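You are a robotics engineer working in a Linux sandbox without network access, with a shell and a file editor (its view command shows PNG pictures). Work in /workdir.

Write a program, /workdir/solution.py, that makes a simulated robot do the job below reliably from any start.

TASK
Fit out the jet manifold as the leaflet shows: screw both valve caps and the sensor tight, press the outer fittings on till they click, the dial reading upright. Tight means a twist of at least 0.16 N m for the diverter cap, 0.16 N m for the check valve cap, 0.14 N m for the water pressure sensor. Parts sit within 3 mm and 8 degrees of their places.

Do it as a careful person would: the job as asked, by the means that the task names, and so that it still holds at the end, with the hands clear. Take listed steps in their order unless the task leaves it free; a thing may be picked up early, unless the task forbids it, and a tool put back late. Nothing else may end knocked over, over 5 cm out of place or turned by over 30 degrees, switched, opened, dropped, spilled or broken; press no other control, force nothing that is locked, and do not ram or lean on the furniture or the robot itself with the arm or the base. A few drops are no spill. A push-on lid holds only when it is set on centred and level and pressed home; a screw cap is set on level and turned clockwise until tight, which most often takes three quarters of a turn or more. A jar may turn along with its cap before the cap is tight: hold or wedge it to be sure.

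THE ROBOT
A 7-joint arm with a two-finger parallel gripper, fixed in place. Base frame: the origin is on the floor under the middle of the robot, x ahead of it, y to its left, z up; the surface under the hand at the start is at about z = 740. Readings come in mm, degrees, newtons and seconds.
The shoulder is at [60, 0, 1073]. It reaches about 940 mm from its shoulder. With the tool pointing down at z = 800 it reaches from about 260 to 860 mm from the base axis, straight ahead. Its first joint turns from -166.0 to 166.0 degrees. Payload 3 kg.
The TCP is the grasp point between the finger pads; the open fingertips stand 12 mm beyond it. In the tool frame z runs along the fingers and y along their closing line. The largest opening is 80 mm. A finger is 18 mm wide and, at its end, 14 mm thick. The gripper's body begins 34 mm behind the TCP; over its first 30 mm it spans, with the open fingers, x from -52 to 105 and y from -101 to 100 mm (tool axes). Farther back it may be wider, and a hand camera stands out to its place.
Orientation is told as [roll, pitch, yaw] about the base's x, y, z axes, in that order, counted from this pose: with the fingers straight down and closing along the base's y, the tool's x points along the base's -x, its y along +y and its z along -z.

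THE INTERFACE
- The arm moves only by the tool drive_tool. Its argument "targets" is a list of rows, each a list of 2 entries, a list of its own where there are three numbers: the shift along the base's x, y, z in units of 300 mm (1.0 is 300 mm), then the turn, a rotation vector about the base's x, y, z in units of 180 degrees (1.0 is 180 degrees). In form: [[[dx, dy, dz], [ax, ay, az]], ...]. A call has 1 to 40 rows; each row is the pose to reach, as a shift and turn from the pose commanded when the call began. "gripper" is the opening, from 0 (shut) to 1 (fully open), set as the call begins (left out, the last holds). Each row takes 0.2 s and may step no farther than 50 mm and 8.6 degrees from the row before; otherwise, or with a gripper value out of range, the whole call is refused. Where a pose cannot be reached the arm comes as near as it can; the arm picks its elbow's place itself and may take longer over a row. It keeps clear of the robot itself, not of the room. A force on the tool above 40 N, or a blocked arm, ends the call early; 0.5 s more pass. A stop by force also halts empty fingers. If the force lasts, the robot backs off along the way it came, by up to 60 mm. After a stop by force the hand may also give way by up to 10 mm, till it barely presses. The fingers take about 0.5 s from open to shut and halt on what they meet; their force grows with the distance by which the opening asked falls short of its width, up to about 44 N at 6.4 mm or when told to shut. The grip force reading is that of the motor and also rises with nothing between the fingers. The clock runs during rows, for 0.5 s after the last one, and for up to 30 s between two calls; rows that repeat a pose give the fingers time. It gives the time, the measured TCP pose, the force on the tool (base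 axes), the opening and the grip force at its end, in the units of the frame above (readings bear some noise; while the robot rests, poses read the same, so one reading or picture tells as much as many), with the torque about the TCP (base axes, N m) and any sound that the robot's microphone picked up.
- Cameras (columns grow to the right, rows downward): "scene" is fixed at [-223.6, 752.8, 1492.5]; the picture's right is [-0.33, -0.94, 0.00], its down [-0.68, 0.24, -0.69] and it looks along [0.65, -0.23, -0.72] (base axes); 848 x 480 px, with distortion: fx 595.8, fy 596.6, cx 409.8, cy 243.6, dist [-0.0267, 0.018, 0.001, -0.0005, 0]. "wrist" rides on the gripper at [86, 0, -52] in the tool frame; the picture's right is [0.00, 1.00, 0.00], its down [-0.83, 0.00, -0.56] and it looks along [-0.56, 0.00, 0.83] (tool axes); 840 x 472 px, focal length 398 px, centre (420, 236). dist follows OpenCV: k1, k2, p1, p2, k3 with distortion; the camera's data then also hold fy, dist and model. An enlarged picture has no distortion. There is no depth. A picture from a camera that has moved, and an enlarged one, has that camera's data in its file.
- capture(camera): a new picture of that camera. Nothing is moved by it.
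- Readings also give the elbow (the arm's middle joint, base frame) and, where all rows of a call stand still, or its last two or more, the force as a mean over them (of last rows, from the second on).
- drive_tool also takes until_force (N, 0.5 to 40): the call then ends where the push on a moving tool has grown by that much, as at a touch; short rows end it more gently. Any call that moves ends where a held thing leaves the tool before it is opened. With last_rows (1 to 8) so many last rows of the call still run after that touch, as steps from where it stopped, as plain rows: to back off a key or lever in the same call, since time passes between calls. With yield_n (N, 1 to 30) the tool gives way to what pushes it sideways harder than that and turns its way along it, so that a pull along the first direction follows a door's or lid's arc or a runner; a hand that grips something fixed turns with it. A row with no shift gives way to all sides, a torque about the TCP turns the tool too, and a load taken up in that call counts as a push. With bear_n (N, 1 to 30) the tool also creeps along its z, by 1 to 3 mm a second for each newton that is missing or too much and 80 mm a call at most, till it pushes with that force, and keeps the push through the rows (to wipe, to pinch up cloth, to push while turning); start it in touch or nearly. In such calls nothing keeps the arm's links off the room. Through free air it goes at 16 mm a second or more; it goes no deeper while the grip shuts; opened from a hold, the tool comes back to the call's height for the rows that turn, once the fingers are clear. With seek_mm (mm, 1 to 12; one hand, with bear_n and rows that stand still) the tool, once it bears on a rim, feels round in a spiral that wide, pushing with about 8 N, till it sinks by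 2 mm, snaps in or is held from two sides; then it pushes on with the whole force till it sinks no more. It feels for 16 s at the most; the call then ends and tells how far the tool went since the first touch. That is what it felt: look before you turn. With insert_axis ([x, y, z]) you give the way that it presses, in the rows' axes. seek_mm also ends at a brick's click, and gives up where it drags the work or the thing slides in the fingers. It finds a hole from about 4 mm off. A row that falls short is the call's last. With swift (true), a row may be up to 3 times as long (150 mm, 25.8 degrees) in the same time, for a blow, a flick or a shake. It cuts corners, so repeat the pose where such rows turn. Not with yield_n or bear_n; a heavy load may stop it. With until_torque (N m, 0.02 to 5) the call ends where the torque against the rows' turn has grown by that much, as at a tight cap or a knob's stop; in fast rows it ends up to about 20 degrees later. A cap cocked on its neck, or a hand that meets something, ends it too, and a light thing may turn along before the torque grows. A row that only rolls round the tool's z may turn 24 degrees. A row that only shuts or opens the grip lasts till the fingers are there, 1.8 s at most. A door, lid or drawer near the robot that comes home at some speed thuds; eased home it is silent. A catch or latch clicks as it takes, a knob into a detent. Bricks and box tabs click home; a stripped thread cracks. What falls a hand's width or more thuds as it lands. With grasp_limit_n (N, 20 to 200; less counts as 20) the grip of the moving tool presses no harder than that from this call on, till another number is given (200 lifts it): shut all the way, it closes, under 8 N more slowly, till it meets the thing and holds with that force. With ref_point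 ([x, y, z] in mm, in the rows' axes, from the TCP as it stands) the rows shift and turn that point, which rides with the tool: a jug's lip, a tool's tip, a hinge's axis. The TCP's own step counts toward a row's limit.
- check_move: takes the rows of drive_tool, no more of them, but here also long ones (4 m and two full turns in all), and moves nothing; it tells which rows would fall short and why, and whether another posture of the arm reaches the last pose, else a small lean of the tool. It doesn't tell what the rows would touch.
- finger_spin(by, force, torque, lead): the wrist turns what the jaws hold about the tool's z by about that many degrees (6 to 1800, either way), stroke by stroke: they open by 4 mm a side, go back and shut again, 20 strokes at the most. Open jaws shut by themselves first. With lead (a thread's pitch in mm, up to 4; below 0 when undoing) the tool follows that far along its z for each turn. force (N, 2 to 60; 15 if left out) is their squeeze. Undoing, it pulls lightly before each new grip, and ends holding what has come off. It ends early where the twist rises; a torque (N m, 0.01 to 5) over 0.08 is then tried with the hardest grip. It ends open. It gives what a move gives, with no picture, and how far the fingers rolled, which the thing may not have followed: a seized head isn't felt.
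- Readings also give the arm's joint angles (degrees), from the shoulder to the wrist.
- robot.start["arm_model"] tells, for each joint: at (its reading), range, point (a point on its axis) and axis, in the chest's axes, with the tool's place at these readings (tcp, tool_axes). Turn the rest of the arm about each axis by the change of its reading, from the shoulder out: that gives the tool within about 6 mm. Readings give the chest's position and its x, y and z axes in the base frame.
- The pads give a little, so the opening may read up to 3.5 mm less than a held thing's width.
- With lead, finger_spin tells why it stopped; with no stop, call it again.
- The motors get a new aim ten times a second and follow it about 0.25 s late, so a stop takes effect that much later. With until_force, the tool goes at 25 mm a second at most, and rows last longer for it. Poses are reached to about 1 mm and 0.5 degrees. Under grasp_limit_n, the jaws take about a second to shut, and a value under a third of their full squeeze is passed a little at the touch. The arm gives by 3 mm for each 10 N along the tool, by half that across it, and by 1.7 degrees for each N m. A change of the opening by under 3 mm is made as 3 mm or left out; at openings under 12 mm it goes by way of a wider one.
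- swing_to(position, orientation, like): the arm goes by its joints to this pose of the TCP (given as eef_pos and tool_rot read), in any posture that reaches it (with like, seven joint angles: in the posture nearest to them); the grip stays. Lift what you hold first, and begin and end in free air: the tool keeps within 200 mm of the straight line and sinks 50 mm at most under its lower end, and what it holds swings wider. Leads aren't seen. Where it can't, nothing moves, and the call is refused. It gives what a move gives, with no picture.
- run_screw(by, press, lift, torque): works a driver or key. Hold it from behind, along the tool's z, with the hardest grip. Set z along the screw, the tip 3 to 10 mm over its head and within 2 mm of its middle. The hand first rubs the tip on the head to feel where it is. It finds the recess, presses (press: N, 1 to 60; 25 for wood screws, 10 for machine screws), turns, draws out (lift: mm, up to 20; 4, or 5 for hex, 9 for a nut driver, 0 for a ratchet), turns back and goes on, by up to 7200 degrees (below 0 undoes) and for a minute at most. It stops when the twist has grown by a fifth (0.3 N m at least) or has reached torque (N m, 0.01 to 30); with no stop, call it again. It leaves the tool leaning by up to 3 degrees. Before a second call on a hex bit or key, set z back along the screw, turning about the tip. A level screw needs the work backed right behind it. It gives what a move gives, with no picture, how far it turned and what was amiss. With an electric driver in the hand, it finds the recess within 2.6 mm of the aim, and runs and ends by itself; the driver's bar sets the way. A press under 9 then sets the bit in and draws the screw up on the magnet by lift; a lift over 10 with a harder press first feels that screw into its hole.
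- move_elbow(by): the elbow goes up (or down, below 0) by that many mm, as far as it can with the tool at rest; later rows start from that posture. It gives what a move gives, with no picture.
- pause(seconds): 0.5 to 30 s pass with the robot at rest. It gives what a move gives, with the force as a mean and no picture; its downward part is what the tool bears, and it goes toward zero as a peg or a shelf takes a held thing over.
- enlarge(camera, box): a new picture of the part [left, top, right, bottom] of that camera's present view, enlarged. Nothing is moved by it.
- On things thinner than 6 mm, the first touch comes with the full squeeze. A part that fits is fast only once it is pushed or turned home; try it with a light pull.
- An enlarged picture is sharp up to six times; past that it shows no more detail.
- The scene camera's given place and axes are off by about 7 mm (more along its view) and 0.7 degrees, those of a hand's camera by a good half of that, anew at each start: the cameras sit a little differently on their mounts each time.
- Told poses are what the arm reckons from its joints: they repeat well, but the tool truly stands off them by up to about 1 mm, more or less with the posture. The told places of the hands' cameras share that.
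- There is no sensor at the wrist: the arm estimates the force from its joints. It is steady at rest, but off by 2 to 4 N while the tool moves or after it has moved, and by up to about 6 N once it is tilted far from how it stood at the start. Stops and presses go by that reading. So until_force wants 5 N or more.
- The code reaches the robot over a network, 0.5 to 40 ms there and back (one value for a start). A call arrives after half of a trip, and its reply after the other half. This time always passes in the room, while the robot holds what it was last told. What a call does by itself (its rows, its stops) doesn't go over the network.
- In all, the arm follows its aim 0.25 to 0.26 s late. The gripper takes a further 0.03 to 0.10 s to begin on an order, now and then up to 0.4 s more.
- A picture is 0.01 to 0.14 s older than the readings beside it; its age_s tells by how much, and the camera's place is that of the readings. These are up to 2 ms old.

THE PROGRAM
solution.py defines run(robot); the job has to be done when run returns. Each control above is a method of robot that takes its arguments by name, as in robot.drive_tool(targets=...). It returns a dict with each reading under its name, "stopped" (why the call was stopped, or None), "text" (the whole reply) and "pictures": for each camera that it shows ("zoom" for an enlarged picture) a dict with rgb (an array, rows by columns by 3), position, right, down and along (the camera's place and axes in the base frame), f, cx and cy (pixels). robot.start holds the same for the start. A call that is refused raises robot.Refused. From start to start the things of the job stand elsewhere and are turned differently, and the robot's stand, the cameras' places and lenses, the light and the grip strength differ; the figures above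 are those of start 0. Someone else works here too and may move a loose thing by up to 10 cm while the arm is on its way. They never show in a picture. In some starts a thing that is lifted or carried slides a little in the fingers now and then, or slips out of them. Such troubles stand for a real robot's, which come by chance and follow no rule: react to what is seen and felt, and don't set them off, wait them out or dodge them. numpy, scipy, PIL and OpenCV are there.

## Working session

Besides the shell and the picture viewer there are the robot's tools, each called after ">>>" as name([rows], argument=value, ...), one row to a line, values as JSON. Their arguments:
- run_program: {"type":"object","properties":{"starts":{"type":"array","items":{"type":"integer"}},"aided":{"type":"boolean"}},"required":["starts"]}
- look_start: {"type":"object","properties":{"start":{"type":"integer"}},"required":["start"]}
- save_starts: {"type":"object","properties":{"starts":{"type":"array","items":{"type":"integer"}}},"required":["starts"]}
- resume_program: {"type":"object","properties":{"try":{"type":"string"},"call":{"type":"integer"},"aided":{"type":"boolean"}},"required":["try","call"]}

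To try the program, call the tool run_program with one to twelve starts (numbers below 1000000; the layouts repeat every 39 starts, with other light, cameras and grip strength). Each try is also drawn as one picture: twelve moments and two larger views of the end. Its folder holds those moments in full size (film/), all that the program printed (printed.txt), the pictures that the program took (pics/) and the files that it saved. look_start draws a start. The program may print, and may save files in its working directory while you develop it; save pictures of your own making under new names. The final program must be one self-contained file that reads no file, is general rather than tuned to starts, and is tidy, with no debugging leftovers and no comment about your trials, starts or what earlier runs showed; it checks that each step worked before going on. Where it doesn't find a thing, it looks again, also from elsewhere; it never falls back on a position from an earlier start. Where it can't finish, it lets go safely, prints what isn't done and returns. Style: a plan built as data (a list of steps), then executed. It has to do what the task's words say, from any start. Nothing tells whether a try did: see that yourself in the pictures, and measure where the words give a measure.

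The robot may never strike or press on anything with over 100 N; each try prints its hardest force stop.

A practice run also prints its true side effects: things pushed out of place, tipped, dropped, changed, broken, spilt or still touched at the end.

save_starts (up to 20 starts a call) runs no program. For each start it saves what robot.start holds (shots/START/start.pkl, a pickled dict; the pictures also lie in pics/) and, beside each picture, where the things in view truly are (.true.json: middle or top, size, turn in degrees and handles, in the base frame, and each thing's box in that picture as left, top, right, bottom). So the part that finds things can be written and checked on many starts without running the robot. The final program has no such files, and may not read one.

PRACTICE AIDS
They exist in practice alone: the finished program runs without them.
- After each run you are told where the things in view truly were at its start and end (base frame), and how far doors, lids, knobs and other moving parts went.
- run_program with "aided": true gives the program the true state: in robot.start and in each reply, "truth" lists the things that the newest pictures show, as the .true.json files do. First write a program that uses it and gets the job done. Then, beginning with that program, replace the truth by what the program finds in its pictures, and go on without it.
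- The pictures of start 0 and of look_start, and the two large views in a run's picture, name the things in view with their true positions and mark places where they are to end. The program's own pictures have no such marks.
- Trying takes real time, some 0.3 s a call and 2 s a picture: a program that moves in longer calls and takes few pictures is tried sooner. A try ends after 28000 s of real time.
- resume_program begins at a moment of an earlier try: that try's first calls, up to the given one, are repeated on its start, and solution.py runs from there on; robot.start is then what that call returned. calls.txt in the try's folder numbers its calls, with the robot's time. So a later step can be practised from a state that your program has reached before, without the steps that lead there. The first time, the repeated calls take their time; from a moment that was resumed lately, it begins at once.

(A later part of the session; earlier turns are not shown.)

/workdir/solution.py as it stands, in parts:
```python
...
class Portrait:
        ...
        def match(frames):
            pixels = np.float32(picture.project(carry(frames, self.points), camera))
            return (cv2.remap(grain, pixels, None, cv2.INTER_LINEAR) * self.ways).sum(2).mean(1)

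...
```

```bash
cd /workdir && sed -n 1001,1545p solution.py
```

```text
        return min(heights.room(hand).min(), heights.room(links).min()) >= 10

    def perches(self, tool, joints):
        """A pose and ever higher ones above it that the arm reaches with ease; with postures."""
        tools = raised(tool, LEVELS[LEVELS > tool[2, 3] + 1] - tool[2, 3])
        found, reached = self.kinematics.inverse(self.frame @ np.vstack([[tool], tools]), joints)
        easy = reached & (abs(found[:, 2]) < max(abs(joints[2]), 40) + 10)
        return [(tool, joints), *zip(tools[easy[1:]], found[1:][easy[1:]])]

    def route(self, start, end, heights):
        """The lowest perches above two poses with a clear swing between them, or None."""
        pairs = sorted(product(self.perches(*start), self.perches(*end)),
                       key=lambda pair: sum(tool[2, 3] ** 2 for tool, _ in pair))
        return next((pair for pair in pairs if self.clear(pair[0][1], pair[1][1], heights)), None)

    def travel(self, goal, joints, heights):
        """Rise as far as need be, swing over and sink to a pose; by way of HUB if need be."""
        self.bound = goal
        start, end = (self.tool, self.joints), (goal, joints)
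        routes = [self.route(start, end, heights)]
        if None in routes:
            posture = self.kinematics.inverse(self.frame @ HUB[None])[0][0]
            posture[6] = (self.joints[6] + joints[6]) / 2
            hub = self.tool_at(posture), posture
            routes = [self.route(start, hub, heights), self.route(hub, end, heights)]
        if None in routes:
            raise Mishap("the arm has no clear way")
        for (top, _), over in routes:
            if gap(top, self.tool) > 1:
                self.go(top)
            self.swing(*over)
        if gap(self.target, goal) > 1:
            self.go(goal)


# ---------------------------------------------------------------- looking

# The views of a survey: the point looked at, the heading and dip of the gaze, the distance.
SURVEY = (((88, 0, 40), 90, 70, 380), ((20, 40, 30), 25, 62, 330), ((-20, -180, 0), 90, 80, 350),
          ((260, -180, 0), 90, 80, 350), ((170, 40, 30), 155, 62, 330),
          ((260, 110, 0), 90, 72, 330), ((-30, 110, 0), 90, 72, 330))
CLOSE_VIEWS = (((70, 0, 72), 0, 56, 190), ((105, 0, 72), 90, 56, 190),
               ((140, 0, 72), 180, 56, 190), ((105, 0, 72), 270, 56, 190))
WIDER_VIEWS = (((120, -280, 0), 90, 85, 380), ((-90, -250, 0), 130, 75, 330),
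               ((380, -250, 0), 50, 75, 330), ((370, 40, 0), 60, 75, 330),
               ((-110, 0, 0), 120, 80, 300), ((30, 60, 0), 270, 80, 280),
               ((190, 60, 0), 270, 80, 280), ((90, -60, 10), 90, 60, 250))


class Eyes:
    """Takes pictures with the hand's camera and tells their places in the manifold's frame."""

    def __init__(self, arm, planner):
        self.arm, self.planner = arm, planner
        pictures = arm.robot.start["pictures"]
        self.scene = Picture(pictures["scene"], np.array([146., 178, 164]))
        first = Picture(pictures["wrist"], self.scene.table)
        self.table, self.seat = first.table, inverse(arm.measured) @ first.told
        self.mount = pose()

    def place(self, picture):
        picture.camera = inverse(self.arm.frame) @ picture.told @ self.mount
        return picture

    def capture(self, camera, table):
        return Picture(self.arm.robot.capture(camera=camera)["pictures"][camera], table)

    def overview(self):
        return self.capture("scene", self.scene.table)

    def shoot(self):
        self.arm.rest()
        picture = self.capture("wrist", self.table)
        self.table = picture.table
        for finger in np.split(fingers(self.arm.width), 2):
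            padded = (finger[:, None] + grid(*[(-1.5, 1.5)] * 3)).reshape(-1, 3)
            fill(picture.open, picture.project(padded, self.seat @ self.mount), 0)
        return self.place(picture)

    def view(self, point, heading, dip, distance):
        """The tool's pose from which its camera gazes at a point."""
        rot = about(Z, heading) @ about(Y, dip - 56) @ DOWN
        return pose(point - rot @ (self.seat[:3, 2] * distance + self.seat[:3, 3]), rot)

    def look(self, point, heading, dip, distance, heights):
        """A picture from the view that is nearest to the one asked and that the arm can reach."""
        changes = grid(range(-120, 121, 15), (0, -8, -16, 10, 22), (0, 40, -40))
        tools = np.stack([self.view(np.array(point, float), *change + (heading, dip, distance))
                          for change in changes])
        joints, cost = self.planner.postures(tools, heights)
        cost += (np.linalg.norm(changes / (25, 8, 40), axis=1) + 3 * heights.risk(tools, 80)
                 + self.planner.qualms(tools))
        if not np.isfinite(cost.min()):
            raise Mishap("no view can be reached")
        self.arm.travel(tools[cost.argmin()], joints[cost.argmin()], heights)
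        return self.shoot()


# ---------------------------------------------------------------- finding the parts

# What else a known surface may pass for, in its shade or its gloss.
PASSES_FOR = {"white": ("cream",), "brass": ("black",)}


def hides(solid, place, camera):
    """Whether a solid would stand before a thing at that place, where the two overlap."""
    nearest = (np.clip(place, solid.corners.min(0), solid.corners.max(0)) * .9
               + solid.corners.mean(0) * .1)
    return (camera - nearest) @ (nearest - place) > 0


def contour(kind, eye):
    """Points on the edges of a part that show from eye, and points a little farther along them."""
    pairs = []
    for (low, _, start), (high, _, end) in (s.corners[[0, -24]] for s in kind.solids if s.colour):
        for ring in (circle(low, start, int(2.5 * low)), circle(high, end, int(2.5 * high))):
            pairs.append((ring, ring + np.cross(Z, ring) / 50))
        line = np.linspace([low, 0, start], [high, 0, end], int(end - start) // 2 + 2)
        aside = np.degrees(np.arccos(min(low / np.hypot(*eye[:2]), 1)))
        for rot in about(Z, heading_of(eye) + np.array([-aside, aside])):
            pairs.append((line[1:-1] @ rot.T, line[2:] @ rot.T))
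    points, nexts = map(np.vstack, zip(*pairs))
    rays = points[:, None] + unit(eye - points)[:, None] * np.arange(1.5, 60, 1.5)[:, None]
    shows = (np.hypot(rays[..., 0], rays[..., 1]) > kind.radius(rays[..., 2]) - .1).all(1)
    return points[shows], nexts[shows]


class Patch:
    """The piece of a picture round a place, with what is known to stand there."""

    def __init__(self, picture, place, reach, known):
        self.picture, self.gains = picture, {}
        depth = (place - picture.camera[:3, 3]) @ picture.camera[:3, 2]
        self.scale = picture.focal / max(depth, 50)
        span = picture.project(place + grid(*[(-reach, reach)] * 3) * .8)
        self.corner, end = np.int32(np.clip([span.min(0), span.max(0)], 0, picture.size))
        box = np.s_[self.corner[1]:end[1], self.corner[0]:end[0]]
        self.shades = picture.shades[box]
        self.seen, self.explained = (np.zeros(self.shades.shape[:2], np.float32) for _ in range(2))
        if not self.seen.size:
            return
        colours, labels = [None, *COLOURS], np.zeros(self.seen.shape, np.uint8)
        known = sorted(known, key=lambda solid: -picture.distance(solid.corners.mean(0)))
        for solid in (TABLE, PLATE, LABEL, STAND, *known):
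            fill(labels, picture.outline(solid.corners) - self.corner, colours.index(solid.colour))
        self.bare = picture.open[box].copy()
        for solid in known:
            if hides(solid, place, picture.camera[:3, 3]):
                fill(self.bare, picture.outline(solid.corners) - self.corner, 0)
        self.seen[(labels > 0) & (self.bare > 0)] = 1
        for label in np.unique(labels[labels > 0]):
            where = cv2.dilate(np.uint8(labels == label), np.ones((3, 3))) > 0
            for colour in (colours[label], *PASSES_FOR.get(colours[label], ())):
                self.explained[where] = np.maximum(self.explained[where],
                                                   likeness(self.shades[where], colour))

    def sees(self, points):
        pixels = np.float32(self.picture.project(points.reshape(1, -1, 3)) - self.corner)
        return cv2.remap(self.bare, pixels, None, cv2.INTER_NEAREST).reshape(points.shape[:-1]) > 0

    def sight(self, place):
        """How much of the close surroundings of a place is seen."""
        return self.seen.size and self.sees(place + grid(*[(-10, 0, 10)] * 3)).mean()

    def gain(self, colour):
        """How much better each pixel goes with a colour than with what is known to be there."""
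        if colour not in self.gains:
            rival = .35 if colour == "wire" else np.maximum(self.explained, .35)
            gain = self.seen * (likeness(self.shades, colour) - rival if colour else 0)
            self.gains[colour] = gain.clip(0) if colour == "chrome" else gain
        return self.gains[colour]

    def outline(self, kind, frame):
        """For each pixel, which of a part's solids shows there, counted from 1."""
        labels = np.zeros(self.seen.shape, np.uint8)
        level = (self.picture.camera - frame)[:3, 3] @ frame[:3, 2]
        for k in np.argsort(-abs(kind.levels - level)):
            pixels = self.picture.project(carry(frame, kind.solids[k].corners))
            fill(labels, pixels - self.corner, int(k) + 1)
        return labels

    def weigh(self, kind, frame):
        """The gain over a part's outline, and how much of that outline is seen; in mm²."""
        labels = self.outline(kind, frame)
        gain = sum(self.gain(s.colour)[labels == k].sum() for k, s in enumerate(kind.solids, 1))
        return np.array([gain, self.seen[labels > 0].sum()]) / self.scale ** 2

    def edges(self, kind, frame, reach):
        """For points on a part's edges: how far off (mm) an edge is seen within about reach, how
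        plainly, and how that would change as the part shifts, or turns about its middle."""
        eye = carry(inverse(frame), self.picture.camera[None, :3, 3])[0]
        points, nexts = (carry(frame, some) for some in contour(kind, eye))
        pixels = self.picture.project(points)
        across = unit(self.picture.project(nexts) - pixels)[:, ::-1] * (1, -1)
        steps = np.arange(-2 * reach * self.scale - 2, 2 * reach * self.scale + 2.1, .5)
        shades = self.picture.sample(pixels[:, None] + across[:, None] * steps[:, None])[..., :3]
        change = np.linalg.norm((shades[:, 4:] - shades[:, :-4]) / CONTRAST, axis=2)
        peak = change >= np.maximum(np.roll(change, 1, 1), np.roll(change, -1, 1))
        offs = steps[2:-2] / self.scale
        plain = peak * change / (change + .7) * np.exp(-np.square(offs / reach) / 2)
        pull = np.stack([((self.picture.project(points + way) - pixels) * across).sum(1)
                         for way in np.eye(3)], 1) / self.scale
        arms = np.radians(points - carry(frame, [kind.heart]))
        edges = np.c_[offs[plain.argmax(1)], plain.max(1), pull, np.cross(arms, pull)]
        return edges[self.sees(points)]


class Evidence:
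    """What the pictures that show a place best tell about a part near it."""

    def __init__(self, pictures, kind, place, known, slack=14, count=5):
        near = [p for p in pictures if p.shows(p.project(place + grid(*[(-9, 9)] * 3))).any()]
        patches = [Patch(p, place, kind.reach + slack, known) for p in near]
        patches.sort(key=lambda patch: -patch.sight(place) * patch.scale)
        self.kind, self.patches = kind, [p for p in patches[:count] if p.sight(place) > .1]

    def weigh(self, frame):
        return sum((patch.weigh(self.kind, frame) for patch in self.patches), np.zeros(2))

    def score(self, frame):
        """The area that a part at this pose explains, by the picture."""
        return self.weigh(frame)[0] / max(len(self.patches), 1)

    def fit(self, frame):
        """The gain by the area: 0.65 where all goes with the part, below 0 where little does."""
        gain, area = self.weigh(frame)
        return gain / (area + 50)

    def shifted(self, frame, motion):
        """A pose after a motion: a shift, and a turn about the part's middle."""
        middle = pose(carry(frame, [self.kind.heart])[0])
        return middle @ pose(motion[:3], turn(motion[3:])) @ inverse(middle) @ frame

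    def adjust(self, frame, motions, rounds=4):
        """The pose near a given one that fits the colours seen."""
        amounts, _ = descend(lambda amounts: -self.score(self.shifted(frame, amounts @ motions)),
                             np.zeros(len(motions)), np.ones(len(motions)), rounds)
        return self.shifted(frame, amounts @ motions)

    def slide(self, frame, by=4, rounds=4):
        """The best pose near a given one, as the part slides on what it rests on."""
        motions = np.diag([by, by, 0, 0, 0, 3. * by])[[0, 1, 5] if lies(frame) else [0, 1]]
        return self.adjust(frame, motions, rounds)

    def trace(self, frame, motions):
        """The pose near a given one that fits the edges seen, and how plainly they are seen.
        Each of the motions is as much as is to be expected of its sort."""
        amounts, now, plain = np.zeros(len(motions)), frame, np.zeros(1)
        for reach in (3, 2, 1.4, 1, .7, .7) if self.patches else ():
            edges = np.vstack([patch.edges(self.kind, now, reach) for patch in self.patches])
            offs, plain, slope = edges[:, 0], edges[:, 1], edges[:, 2:] @ motions.T
            offs = offs + slope @ amounts
            for _ in range(4):
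                weights = plain ** 2 / (1 + np.square((offs - slope @ amounts) / reach * 2)) ** 2
                amounts = np.linalg.solve(slope.T * weights @ slope + np.eye(len(motions)),
                                          slope.T * weights @ offs)
            now = self.shifted(frame, amounts @ motions)
        return now, plain.sum() / (len(plain) + 5)

    def rest(self, place, lean):
        """The pose near a place that fits best, for a part that rests at a given lean."""
        for by, shifts in ((5, (-9, 0, 9)), (2, (0,))):
            ways = grid(range(0, 360, 20), shifts) if lean % 180 else [(0, 0)]
            frames = [resting(self.kind, *(place + about(Z, way) @ X * shift)[:2], way, lean)
                      for way, shift in ways]
            frame = self.slide(max(frames, key=self.score), by, 2)
            place = Part(self.kind, frame).middle
        return frame

    def settle(self, place):
        """The best resting pose near a place; unusual rests are tried where the usual fits ill."""
        best = []
        for lean in self.kind.rests:
            frame = self.rest(place, lean)
            best.append((self.score(frame) * (.93 if best else 1), frame))
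            if self.fit(frame) > .45:
                break
        return max(best, key=lambda pair: pair[0])[1]

    def merit(self, found):
        frame, plain = found
        return plain + self.fit(frame) / 2

    def sharpen(self, frame, trust=0):
        """A resting pose made exact by the edges, a lying part being tried either way round."""
        if not lies(frame):
            return self.trace(frame, np.diag([3, 3, .2, 0, 0, 0])[:3])
        flipped = self.slide(rested(self.kind, self.shifted(frame, np.r_[0, 0, 0, Z * 180])), 3, 3)
        one, other = (self.trace(guess, np.diag([3, 3, .4, 2, 2, 8])) for guess in (frame, flipped))
        return one if self.merit(one) + trust > self.merit(other) else other

    def spin(self, frame, least=0):
        """The pose turned round its axis as the part's mark shows, if that shows plainly enough."""
        if not self.kind.mark:
            return frame
        mark, period = self.kind.mark, 360 // self.kind.folds
        spun = pose(rot=about(Z, range(360)))
        points = carry(spun, mark.on)
        normals = Z if mark.on[0, 2] > self.kind.length - 3 else unit(points * (1, 1, 0))
        sums = np.zeros((2, 360))
        for patch in self.patches:
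            picture = patch.picture
            eye = carry(inverse(frame), picture.camera[None, :3, 3])[0]
            weights = np.maximum((unit(eye - points) * normals).sum(2) - .25, 0) * patch.scale
            weights *= patch.sees(carry(frame @ spun, mark.on))
            on, off = (picture.sample(picture.project(carry(frame @ spun, some)))[..., mark.channel]
                       for some in (mark.on, mark.off))
            sums += (weights * np.sqrt(abs(on - off))).mean(1), weights.mean(1)
        total, weight = gaussian_filter1d(sums.reshape(2, -1, period).sum(1), 2, mode="wrap")
        profile = (total - weight * total.sum() / (weight.sum() + 1e-6)) / np.sqrt(weight + .1)
        return frame @ spun[int(wrap(profile.argmax(), period))] if profile.max() > least else frame


class Portrait:
    """Edges seen on a part between the open fingers, by which it is known again when held."""

    def __init__(self, patch, part):
        picture = patch.picture
        grain, outline = picture.grain(.7), np.zeros_like(picture.open)
        for solid in part.solids:
            fill(outline, picture.outline(solid.corners), 1)
        plain = (cv2.dilate(outline, np.ones((7, 7))) > 0) & (np.linalg.norm(grain, axis=2) > .45)
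        rows, columns = np.random.default_rng(0).permutation(np.argwhere(plain))[:300].T
        rays = unit(np.c_[np.c_[columns, rows] - picture.centre, np.full(len(rows), picture.focal)])
        depths = picture.distance(part.middle) + np.arange(-70, 70, .7)
        points = carry(inverse(part.pose) @ picture.camera, rays[:, None] * depths[:, None])
        radii = np.maximum(*(part.kind.radius(points[..., 2] + off) for off in (-.7, .7)))
        outside = np.maximum(np.hypot(points[..., 0], points[..., 1]) - radii, 0)
        hit = outside.min(1) < .8
        points = points[np.arange(len(rows)), outside.argmin(1)]
        if hit.any():
            hit &= patch.sees(carry(part.pose, points))
        self.points, self.ways = points[hit], grain[rows[hit], columns[hit]]

    def slid(self, picture, tool, grasp):
        """The grasp as it was; or another, if the part has plainly slid or swung in it."""
        if len(self.points) < 50:
            return grasp
        grain, camera = picture.grain(1.2), inverse(tool) @ picture.camera
        gaze = unit(Z * PAD - camera[:3, 3])

        def match(frames):
            pixels = np.float32(picture.project(carry(frames, self.points), camera))
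            return (cv2.remap(grain, pixels, None, cv2.INTER_LINEAR) * self.ways).sum(2).mean(1)

        def best(slides):
            """The best of some slides: across the gaze, to the side, along it, and a swing."""
            places = Z * PAD + slides[:, :3] @ [np.cross(Y, gaze), Y, gaze]
            frames = pose(places, about(Y, slides[:, 3])) @ pose(-Z * PAD) @ inverse(grasp)
            scores = np.concatenate([match(some) for some in np.array_split(frames, 8)])
            return slides[scores.argmax()], scores.max(), frames[scores.argmax()]

        coarse = grid(np.arange(-10, 10.1, .5), [0], range(-4, 13, 2), range(-18, 19, 2))
        fine = grid((-.25, 0, .25), np.linspace(-.6, .6, 5), (-1, 0, 1), (-1, 0, 1))
        slight = np.linalg.norm(coarse / (1.6, 1, 2.4, 3), np.inf, axis=1) < 1
        near, far = (best(best(slides)[0] + fine) for slides in (coarse[slight], coarse))
        return inverse(far[2]) if far[1] > near[1] + .07 else grasp


def likely_places(pictures, kinds, known):
    """For each kind, the places where the pictures together show most of its colours."""
    places = grid(range(-196, 480, 4), range(-412, 240, 4)).reshape(169, -1, 2)
    sums = {kind: np.zeros((2, *places.shape[:2]), np.float32) for kind in kinds}
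    for picture in pictures:
        free = picture.open.copy()
        for solid in known:
            fill(free, picture.outline(solid.corners), 0)
        shades, free = picture.shades[::2, ::2], free[::2, ::2]
        floor = np.max([likeness(shades, c) for c in ("table", "navy", "wood")], 0)
        for kind in kinds:
            colours = {s.colour for s in kind.solids} - {"black", "brass", None}
            like = np.max([likeness(shades, c) for c in colours or {"black"}], 0)
            gain = (like - floor * (kind is not SPRING)).clip(-.1) * free
            layers = cv2.GaussianBlur(np.dstack([gain, np.float32(free)]), (0, 0), 2.5)
            height = kind.heart[2] if kind.rests[0] == 0 else 13
            pixels = picture.project(np.dstack([places, np.full(places.shape[:2], height)]))
            sums[kind] += np.moveaxis(cv2.remap(layers, np.float32(pixels / 2), None,
                                                cv2.INTER_LINEAR), 2, 0)
    leads = {}
    for kind, (gain, weight) in sums.items():
        mean = cv2.GaussianBlur(gain / (weight + 1), (0, 0), 1.5)
        peaks = (mean == cv2.dilate(mean, np.ones((9, 9)))) & (mean > .04)
        leads[kind] = places[peaks][np.argsort(-mean[peaks])[:8]]
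    return leads


def find_parts(pictures, wanted, known):
    """Parts of the wanted kinds, the plainest first, each hiding or explaining what it covers."""
    def judged(kind, place, frame=None):
        evidence = Evidence(pictures, kind, place, known)
        part = Part(kind, evidence.settle(place) if frame is None else frame)
        return evidence.score(part.pose), evidence, part

    wanted, known, found = list(wanted), list(known), []
    leads = [judged(kind, np.array([*place, 15]))
             for kind, places in likely_places(pictures, set(wanted), known).items()
             for place in places]
    while leads := [lead for lead in leads if lead[2].kind in wanted and lead[0] > 20]:
        leads.sort(key=lambda lead: lead[0])
        _, evidence, part = leads.pop()
        part.pose, plain = evidence.sharpen(part.pose)
        if plain < .27 or evidence.fit(part.pose) < .1:
            continue
        part.pose = evidence.spin(part.pose)
        found.append(part)
        wanted.remove(part.kind)
        known += part.solids
        leads = [judged(other.kind, other.middle, other.pose)
                 if np.linalg.norm(other.middle - part.middle) < part.kind.reach + other.kind.reach
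                 else (score, view, other) for score, view, other in leads if other.kind in wanted]
    return found


# ---------------------------------------------------------------- knowing where things are

class Scene:
    """What is known of the things on the table, and the looking that keeps it true."""

    def __init__(self, arm, eyes):
        self.arm, self.eyes = arm, eyes
        self.leaflet = leaflet(85, 150, width=560)      # wherever it may be, till it is seen
        self.parts = []
        self.portrait = None                            # of the part that was taken last

    def others(self, *but):
        return [*self.leaflet, *(s for part in self.parts if part not in but for s in part.solids)]

    def heights(self, *but):
        return Heights([STAND, *self.others(*but)])

    def loose(self):
        return [part for part in self.parts if not part.fitted]

    def evidence(self, pictures, part, **options):
        """What pictures tell about a part, or about as much of it as stands out of its place."""
        sunk = [step.sunk + step.place[2] - part.pose[2, 3] for step in PLAN if part.is_at(step)]
        seen = Part(part.kind.above(min(sunk[0], part.kind.length - 8)) if sunk else part.kind,
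                    part.pose)
        return Evidence(pictures, seen.kind, seen.middle,
                        [*MANIFOLD, *FURNITURE, *self.others(part)], **options)

    def survey(self, views):
        heights = self.heights()
        return [self.eyes.look(*view, heights) for view in views]

    def spot_manifold(self):
        """Find the manifold roughly, turning the arm aside to look again if need be."""
        frame, score = sight_manifold(self.eyes.scene)
        for aside in (-35, 70, -105, 140):
            if score > .1:
                break
            self.arm.swing(pose(rot=about(Z, aside)) @ self.arm.target,
                           self.arm.joints + aside * np.eye(7)[0])
            frame, score = max(map(sight_manifold, (self.eyes.shoot(), self.eyes.overview())),
                               key=lambda found: found[1])
        if score <= .1:
            raise Mishap("the manifold is not to be seen")
        return frame

    def find_all(self):
        """Find the manifold, the leaflet and the parts."""
        self.arm.frame = self.spot_manifold()
        for _ in range(3):
            pictures = self.survey(SURVEY[:1])
            frame, score = sight_manifold(pictures[0])
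            self.arm.frame = frame if score > .1 else self.arm.frame
            pictures += self.survey(SURVEY[1:] + CLOSE_VIEWS)
            frame, mount, misfit = calibrate(pictures, self.arm.frame)
            if misfit < 1:
                break
        else:
            raise Mishap("the manifold's bores are not to be seen")
        self.arm.frame, self.eyes.mount = frame, mount
        pictures = [self.eyes.place(picture) for picture in pictures]
        place, score = sight_leaflet([pictures[k] for k in (0, 1, 4, 5, 6)])
        if score > .2:
            self.leaflet = leaflet(*place)
        self.take_stock(pictures)

    def take_stock(self, pictures, thorough=False):
        """Find anew all the parts that are not at their places; look wider if some are missed."""
        placed = [part for part in self.parts if any(map(part.is_at, PLAN))]
        wanted = [step.kind for step in PLAN if not any(part.is_at(step) for part in placed)]
        known = [*MANIFOLD, *FURNITURE, *self.leaflet, *(s for part in placed for s in part.solids)]
        self.parts = placed + find_parts(pictures, wanted, known)
        if thorough or len(self.parts) < len(PLAN):
            self.parts = placed + find_parts(pictures + self.survey(WIDER_VIEWS), wanted, known)

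    def examine(self, part, pictures):
        """Look at a part from two more sides to see how it rests: it may have fallen any way up."""
        views = [(part.middle, heading, 58, 200) for heading in (40, 140)]
        evidence = self.evidence(pictures + self.survey(views), part, slack=20)
        found = [evidence.sharpen(evidence.rest(part.middle, lean)) for lean in part.kind.rests]
        frame, _ = max(found, key=evidence.merit)
        part.pose = evidence.spin(frame)

    def review(self, doubted, thorough):
        """Take stock anew; examine the parts that have moved, and those of a doubted kind."""
        trusted = [part for part in self.parts if part.kind is not doubted]
        pictures = self.survey(SURVEY)
        self.take_stock(pictures, thorough)
        for part in self.loose():
            if not any(map(part.is_at, PLAN)) and not any(map(part.is_like, trusted)):
                self.examine(part, pictures)

    def look_closely(self, part):
        """Make a loose part's pose exact by a picture from where the hand is."""
        picture = self.eyes.shoot()
        evidence = self.evidence([picture], part)
        frame, plain = evidence.sharpen(evidence.slide(part.pose, 2, 2), trust=.03)
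        if evidence.patches and (plain < .33 or evidence.fit(frame) < -.3):
            raise Mishap(f"the {part.kind.name} is not where it was")
        part.pose = frame
        return picture

    def look_between_fingers(self, part, earlier):
        """See that a part is still there, and just how it lies between the open fingers."""
        picture = self.eyes.shoot()
        evidence, last = self.evidence([earlier, picture], part), self.evidence([picture], part)
        turns = 3 * lies(part.pose)
        part.pose, _ = evidence.trace(part.pose, np.diag([1, 1, 1, turns, turns, turns]))
        _, plain = last.trace(part.pose, np.eye(6) / 9)
        if last.patches and (plain < .3 or last.fit(part.pose) < -.3):
            raise Mishap(f"the {part.kind.name} is not where it was")
        part.pose = evidence.spin(part.pose, least=.12)
        self.portrait = Portrait(last.patches[0], part) if last.patches else None

    def look_in_hand(self, part, grasp):
        """The grasp that a picture shows: a part may slide, or swing between the pads."""
        picture, tool = self.eyes.shoot(), self.arm.tool
        if self.portrait:
            grasp = self.portrait.slid(picture, tool, grasp)
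        part.pose = tool @ inverse(grasp)
        motions = np.diag([1, .3, 1, .5, 3, .5]) @ np.kron(np.eye(2), tool[:3, :3].T)
        frame, _ = self.evidence([picture], part).trace(part.pose, motions)
        part.pose = frame
        return inverse(frame) @ tool

    def inspect(self, step, part, aside=0):
        """Look at a step's place, and tell whether a part stands there; if so, how high."""
        middle = carry(pose(step.place), [step.kind.above(step.sunk).heart])[0]
        heading = (90 if middle[1] < 1 else 180) + aside
        picture = self.eyes.look(middle, heading, 50, 170, self.heights())
        part.pose = pose(step.place)
        evidence = self.evidence([picture], part, slack=30)
```

```bash
cd /workdir && sed -n 1546,1940p solution.py
```

```text
        found = [evidence.trace(raised(part.pose, height), np.diag([.5, .5, 2, 1, 1, 0]))
                 for height in range(0, step.entry - step.place[2] + 1, 3)]
        merits = [evidence.merit(one) + .1 * (one is found[0]) for one in found]
        part.pose, plain = found[np.argmax(merits)]
        if step.how == "press":
            part.pose = evidence.spin(part.pose)
        return plain + evidence.fit(part.pose) > .42


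# ---------------------------------------------------------------- doing the job

HOVER = 12          # how far above its entry a part is checked before it goes in
THREAD = 6          # how far above its home a screwed part rests before it is turned
HOME = 2.5          # how far above its place a part may be seen, and count as home
UPRIGHT = 5         # and by how many degrees it may be seen turned
TRIES = 9           # how often a step is tried


class Fitter:
    """Carries out the steps."""

    def __init__(self, robot):
        self.arm = Arm(robot)
        self.planner = Planner(self.arm)
        self.scene = Scene(self.arm, Eyes(self.arm, self.planner))
        self.held = self.grasp = self.width = None
        self.upset = False      # whether a mishap may have left things elsewhere than is known

    # planning

    def holds(self, part, heights, skew=0):
        """The ways to hold a part, or None; if it is in the hand, just that one."""
        if part is self.held:
            return Holds(*(np.array([value]) for value in (
                self.arm.tool, self.grasp, self.width, self.width, self.arm.joints, 0.)))
        return self.planner.picks(part, heights, skew)

    def seating(self, step, part, heights=None):
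        """The best move that brings a part to its place, or None."""
        heights = heights or self.scene.heights(part)
        drops = {"set": (0, 2.5, 5, 8), "screw": (THREAD,), "press": (0,)}[step.how]
        spins, drops = grid(range(0, 360, 15), drops).T
        askew = spins * step.kind.folds % 360 > 0
        prices = (drops - drops.min()) / 2.5 + np.where(askew, np.inf if step.kind.mark else 4, 0)
        holds = self.holds(part, heights)
        return holds and self.planner.move(holds, raised(pose(step.place, about(Z, spins)), drops),
                                           prices, step.entry - step.place[2] + HOVER, heights)

    def outlook(self, part, heights):
        """About what it would cost to get a part to its place from where it lies."""
        step = next(step for step in PLAN if step.kind is part.kind and not any(
            other.fitted and other.is_at(step) for other in self.scene.parts))
        if move := self.seating(step, part, heights):
            return min(move.cost, 15)
        if holds := self.holds(part, heights):
            return 15 + (180 - lean_of(holds.grasp).max()) / 5
        return np.inf

    def free_spots(self, part, heights):
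        """Places on the table with much room round them, the best first."""
        room = cv2.distanceTransform(np.uint8(heights.maps[0] < 20), cv2.DIST_L2, 3)
        spots = grid(range(-60, 360, 10), range(-320, -100, 10))
        columns, rows = np.int32(spots - heights.CORNER).T
        reach = np.linalg.norm(spots - inverse(self.arm.frame)[:2, 3], axis=1)
        merit = np.minimum(room[rows, columns], 125) - np.maximum(abs(reach - 530) - 50, 0) / 2
        merit -= np.linalg.norm(spots - part.middle[:2], axis=1) / 25
        return spots[cheapest(-merit, spots / 80)[:3]]

    def staging(self, part):
        """The best move that leaves a part at a free spot, handy for its step; or None."""
        kind, heights = part.kind, self.scene.heights(part)
        for skew in (0, 1, 8):
            holds = self.holds(part, heights, skew)
            if holds and holds.cost.min() < 6 + 3 * skew:
                break
        spins, lean = pose(rot=about(Z, range(0, 360, 30))), lean_of(part.pose)
        for spot in self.free_spots(part, heights) if holds else ():
            goals, prices = [], []
            for rest in (rest for rest in kind.rests if rest < lean + 20):
                for heading in range(0, 360, 45):
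                    if heading == 0 or rest % 180:
                        left = Part(kind, resting(kind, *spot, heading, rest))
                        price = self.outlook(left, heights)
                    for loose in (rest, *(tips_into(kind, rest) if rest < lean - 20 else ())):
                        goals.append(resting(kind, *spot, heading, loose) @ spins)
                        prices.append(price + (loose > rest) * 3 + (loose - rest) / 8)
            goals, prices = np.concatenate(goals), np.repeat(prices, len(spins))
            if move := self.planner.move(holds, goals, prices, 30, heights):
                return move
        return None

    def in_the_way(self, part):
        """The neighbour that had best be shifted so that a part can be taken."""
        near = [other for other in self.scene.loose()
                if other is not part and math.dist(other.middle, part.middle) < 160]
        near.sort(key=lambda other: math.dist(other.middle, part.middle) + 200 * (
            self.holds(part, self.scene.heights(part, other), skew=3) is None))
        for other in near:
            if self.staging(other):
                return other
        raise Mishap(f"found no way to take the {part.kind.name}")

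    def choose(self, step):
        """A part for a step that can be brought straight to its place, shifted first if need be."""
        for shifts in range(6):
            parts = [part for part in self.scene.loose() if part.kind is step.kind]
            if not parts:
                raise Mishap(f"the {step.kind.name} is not to be seen")
            costs = [move.cost if (move := self.seating(step, part)) else np.inf for part in parts]
            if min(costs) < 9 + 3 * shifts:
                return parts[np.argmin(costs)]
            detours = [move.cost + 2 if (move := self.staging(part)) else np.inf for part in parts]
            if min(costs) < min(detours):
                return parts[np.argmin(costs)]
            part = parts[np.argmin(detours)]
            self.shift(part if min(detours) < np.inf else self.in_the_way(part))
        raise Mishap(f"found no way to bring the {step.kind.name} to its place")

    # taking and putting down

    def take(self, part, plan, leeway):
        """Pick a part up for the move that plan(part) gives, and tell that move."""
        for _ in range(3):
            move, before = plan(part), part.pose
            if move is None:
                break
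            self.arm.grip(move.opening)
            lookout = move.pick @ pose(-Z * LOOK_BACK)
            self.arm.travel(lookout, move.pick_joints, self.scene.heights())
            picture = self.scene.look_closely(part)
            pick = part.pose @ inverse(before) @ move.pick
            heights = self.scene.heights(part)
            if gap(pick, move.pick) < 5 and heights.risk(pick[None], move.opening) < np.inf:
                self.arm.go(pick @ pose(-Z * 35))
                self.arm.go(pick, step=5, until_force=10)
                self.scene.look_between_fingers(part, picture)
                self.shut(part, move.width, leeway)
                if lies(part.pose) and not heights.room(carry(self.arm.tool[None], self.arm.load)):
                    self.arm.go(self.arm.target @ pose(-Z * 50))    # out from under an overhang
                return move
        raise Rethink(f"found no way to take the {part.kind.name}")

    def shut(self, part, width, leeway):
        """Shut the fingers on a part, feel that it is as wide as it should be, and lift it."""
        grasp = shut_on(part, self.arm.tool[None])[0]
        self.arm.grip(0)
        if abs(self.arm.width + GIVE - width) > min(leeway, width / 2):
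            raise Mishap(f"the fingers missed the {part.kind.name}")
        self.held, self.grasp, self.width = part, grasp, self.arm.width + GIVE
        self.arm.load = carry(inverse(grasp), part.kind.corners[::3])
        self.arm.go(raised(self.arm.target, 20), step=10)

    def holding(self):
        return self.held is not None and self.arm.width + GIVE > self.width - 4

    def check_hold(self):
        if not self.holding():
            raise Mishap(f"the {self.held.kind.name} slipped out")

    def foot(self):
        return (self.arm.tool @ inverse(self.grasp))[2, 3]

    def bring(self, move, plan, rise):
        """Carry the held part to above its goal, allowing for how it may slide; tell the goal."""
        part = self.held
        heights = self.scene.heights(part)
        for look in range(4):
            if gap(move.grasp, self.grasp) > 12 or look and np.isinf(
                    heights.risk((move.goal @ self.grasp)[None], self.width + 7)[0]):
                move = plan(part)
            if move is None:
                break
            self.arm.travel(raised(move.goal @ self.grasp, rise), move.place_joints, heights)
            self.check_hold()
            before, self.grasp = self.grasp, self.scene.look_in_hand(part, self.grasp)
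            self.arm.load = carry(inverse(self.grasp), part.kind.corners[::3])
            if gap(before, self.grasp) < 2.5:
                return move.goal
        raise Mishap(f"the {part.kind.name} sits badly in the fingers")

    def let_go(self):
        """Take the load off the hand, open it and rise clear."""
        self.held.pose = self.arm.tool @ inverse(self.grasp)
        self.arm.drive(self.arm.tool)
        self.arm.grip(self.width + 7)
        self.held, self.arm.load = None, self.arm.load[:0]
        self.arm.go(raised(self.arm.target, 45), step=15)

    def set_down(self, move):
        part, goal = self.held, self.bring(move, self.staging, 30)
        tool = goal @ self.grasp
        if self.arm.drive(raised(tool, 8), step=5, until_force=12):
            self.arm.drive(raised(tool, -3), step=1.5, until_force=5)
        self.let_go()
        part.pose = settled(part.kind, part.pose, goal)

    def shift(self, part):
        self.set_down(self.take(part, self.staging, leeway=9))

    # fitting

    def put_in(self, step, part):
        """Take a part, lower it into its place, press it home if that is asked, and let go."""
        plan = partial(self.seating, step)
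        goal = self.bring(self.take(part, plan, leeway=4), plan, step.entry - step.place[2] + HOVER)
        self.arm.heard = ""
        self.arm.go(raised(goal @ self.grasp, step.entry + 4 - goal[2, 3]))
        unloaded = self.arm.force[2]
        self.lower(step, goal[2, 3])
        if step.how == "press":
            self.press(unloaded)
        if step.how == "set" and self.foot() < goal[2, 3] - 3:
            self.arm.drive(raised(self.arm.tool, goal[2, 3] - self.foot()))
        self.let_go()

    def lower(self, step, height):
        """Lower the held part's foot to a height, feeling for the way in where it gets stuck."""
        inside, stuck = height + np.clip(step.entry - 6 - height, 4, 12), 0
        tool = pose((self.arm.target - self.arm.tool)[:3, 3] * (1, 1, 0)) @ self.arm.target
        while (before := self.foot()) > height + 4 and stuck < 3:
            if stuck and step.how == "press" and before < inside:
                break
            if stuck == 1:
                self.arm.feel_in()
            else:
                self.arm.drive(raised(tool, height - 1.5 - before), step=2.5, until_force=7)
            self.check_hold()
            tool, stuck = self.arm.tool, (stuck + 1) * (self.foot() > before - 1.5)
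        if before > inside:
            raise Mishap(f"the {step.kind.name} did not go in")

    def clicked(self):
        return self.arm.heard.rfind("snap") > self.arm.heard.rfind("pop")

    def press(self, unloaded):
        """Push the held part down, a little at a time, till it clicks."""
        start, depth = self.arm.tool, 0
        while not self.clicked():
            depth += 2.5
            if depth > 28 or self.arm.force[2] - unloaded > 33:
                raise Mishap(f"the {self.held.kind.name} did not click")
            self.arm.drive(raised(start, -depth), step=1.3)
            if self.arm.stopped and not self.clicked():
                raise Mishap(self.arm.stopped)

    def stroke(self, step, part, opening):
        """The pose that a stroke best starts from, the posture above it, and how far it turns."""
        heights = self.scene.heights(part)
        tools = pose(np.add(step.place, Z * (step.kind.grips[0][0] + PAD)),
                     about(Z, range(0, 360, 10)) @ DOWN)
        joints, cost = self.planner.strokes(tools, raised(tools, 45), heights)
        cost += heights.risk(tools, opening + 3)
        arcs = [(first - np.arange(count)) % 36 for first in range(36) for count in range(4, 11)]
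        price, first, count = min((cost[arc].max() + 20 / len(arc), arc[0], len(arc))
                                  for arc in arcs if np.ptp(joints[arc, 6]) < 120)
        if price == np.inf:
            raise Mishap(f"there is no room to turn the {step.kind.name}")
        return tools[first], joints[first], 10 * (count - 1)

    def screw(self, step, part):
        """Turn a part that rests on its thread clockwise, stroke by stroke, till it is tight."""
        opening = 2 * step.kind.grips[0][1] + 12
        tool, joints, stroke = self.stroke(step, part, opening)
        self.arm.grip(opening)
        self.arm.travel(raised(tool, 45), joints, self.scene.heights())
        above = np.clip(part.pose[2, 3] - step.place[2], 0, THREAD)
        self.arm.go(raised(tool, above), step=5, until_force=10)
        for turned in range(stroke, 1500, stroke):
            rolled, tight = self.arm.spin(stroke, 1.7 * step.twist)
            if tight and rolled < 15:
                self.arm.go(raised(self.arm.target, 45), step=15)
                return
            self.arm.go(raised(tool, max(above - turned / 120, 0)))
        raise Mishap(f"the {step.kind.name} did not get tight")

    def is_home(self, step, part, slack=0):
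        """Whether a part stands as low as its place, give or take, and is turned the right way."""
        askew = wrap(heading_of(part.pose[:3, 0]), 360 / part.kind.folds) if part.kind.mark else 0
        return part.pose[2, 3] < step.place[2] + slack + HOME and abs(askew) < UPRIGHT

    def seen_home(self, step, part):
        return any(self.scene.inspect(step, part, aside) and self.is_home(step, part)
                   for aside in (0, 40))

    def fit(self, step):
        """Carry out a step, or what is left of it, and see that it has worked."""
        part = next((part for part in self.scene.loose() if part.is_at(step)), None)
        if part is None:
            part = self.choose(step)
            self.put_in(step, part)
        elif not self.is_home(step, part, THREAD * (step.how == "screw")) or (
                step.how == "press" and not self.clicked()):
            self.put_in(step, part)
        if step.how == "screw":
            self.screw(step, part)
        if not self.seen_home(step, part):
            raise Mishap(f"the {step.kind.name} is not seen to be home")
        part.pose, part.fitted = pose(step.place), True
        self.arm.heard = ""

    def free_hand(self):
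        """Put down what is held, at a free spot or else right below, and rise clear."""
        self.arm.rest()
        self.arm.drive(self.arm.tool)
        if self.holding():
            with suppress(Mishap):
                self.arm.go(raised(self.arm.target, 15), step=5, until_force=25)
                self.grasp = self.scene.look_in_hand(self.held, self.grasp)
                if move := self.staging(self.held):
                    self.set_down(move)
        if self.holding():
            self.arm.drive(raised(self.arm.target, -self.foot() - 5), step=4, until_force=6)
            self.let_go()
        self.held, self.arm.load = None, self.arm.load[:0]
        self.arm.grip(self.arm.width + 8)
        self.arm.drive(raised(self.arm.target, max(150 - self.arm.target[2, 3], 0)), step=15)

    def recover(self, step, thorough):
        """Free the hand and see anew where everything is, beginning at the step's place."""
        self.free_hand()
        self.arm.grip(80)
        part = next((part for part in self.scene.loose() if part.is_at(step)), None)
        if part is None:
            part = Part(step.kind, pose(step.place))
            self.scene.parts.append(part)
        if not self.scene.inspect(step, part, aside=-45):
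            self.scene.parts.remove(part)
        self.scene.review(step.kind, thorough)

    def hemmed_in(self, part):
        """Whether a part will be hard to take once those before it are fitted."""
        last = max(k for k, step in enumerate(PLAN) if step.kind is part.kind)
        fitted = [s for step in PLAN[:last] for s in moved(step.kind.solids, pose(step.place))]
        holds = self.holds(part, Heights([STAND, *self.scene.leaflet, *fitted]))
        return last > 0 and (holds is None or holds.cost.min() > 6)

    def clear_ahead(self):
        """Shift to free spots the parts that would be hemmed in later on."""
        for part in self.scene.loose():
            for _ in range(3):
                if not self.hemmed_in(part):
                    break
                self.shift(part if self.staging(part) else self.in_the_way(part))

    def persist(self, step, action):
        """Try an action for a step till it is done, and tell if it is; some mishaps are borne."""
        self.planner.unlucky.clear()
        for attempt in range(TRIES):
            try:
                if self.upset:
                    self.recover(step, thorough=attempt > 2)
                    self.upset = False
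                action()
                return True
            except (Mishap, self.arm.robot.Refused) as mishap:
                print(f"{step.kind.name}: {mishap}")
                if not isinstance(mishap, Rethink) or attempt % 3 == 2:
                    self.upset = True
                    self.planner.unlucky.append(self.arm.bound)
        return False

    def come_undone(self):
        """The steps whose pressed parts are no longer seen to be home."""
        for step in PLAN:
            part = next(part for part in self.scene.parts if part.is_at(step))
            if step.how == "press" and not self.seen_home(step, part):
                part.fitted, self.upset = False, True
                yield step

    def carry_out(self):
        self.scene.find_all()
        self.persist(PLAN[0], self.clear_ahead)
        for steps in (PLAN, self.come_undone()):
            for step in steps:
                if not self.persist(step, partial(self.fit, step)):
                    raise Mishap(f"gave up on the {step.kind.name}")

    def not_done(self):
        return [step.kind.name for step in PLAN
                if not any(part.fitted and part.is_at(step) for part in self.scene.parts)]


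def run(robot):
    fitter = Fitter(robot)
    try:
        fitter.carry_out()
    except (Mishap, robot.Refused) as mishap:
        print(f"{mishap}; not done:", ", ".join(fitter.not_done()))
    with suppress(Mishap, robot.Refused):
        fitter.free_hand()
```

```bash
cd /workdir && cp solution.py tmp/final_028.py && md5sum solution.py && ls runs | awk -F_ '$1>=21' | python3 -c "
import sys,collections,re
d=collections.defaultdict(list)
for l in sys.stdin:
    m=re.match(r'(\d+)_start(\d+)',l)
    if m: d[int(m[2])%39].append(m[1])
for k in range(39): print(k,' '.join(d[k]),end=' | ')
"; df -h /workdir | tail -1
```

```text
bbdf75210ceae79732fe3a2abc3a10ff  solution.py
0 021 022 | 1 021 027 | 2 021 027 | 3 021 022 026 | 4 022 027 | 5 021 | 6 024 027 | 7 024 027 | 8 024 027 | 9 024 | 10 024 027 | 11 022 027 | 12 022 | 13 024 | 14 021 | 15 022 024 | 16 022 | 17 022 | 18 024 | 19 023 | 20 023 026 | 21 023 | 22 021 022 026 | 23 024 | 24 023 026 | 25 023 026 | 26 023 | 27 025 026 | 28 021 | 29 025 | 30 025 | 31 025 | 32 025 | 33 023 | 34 023 026 027 | 35 025 026 | 36 025 | 37 025 | 38 025 026 | /dev/vda        252G  6.9G   75G   9% /
```

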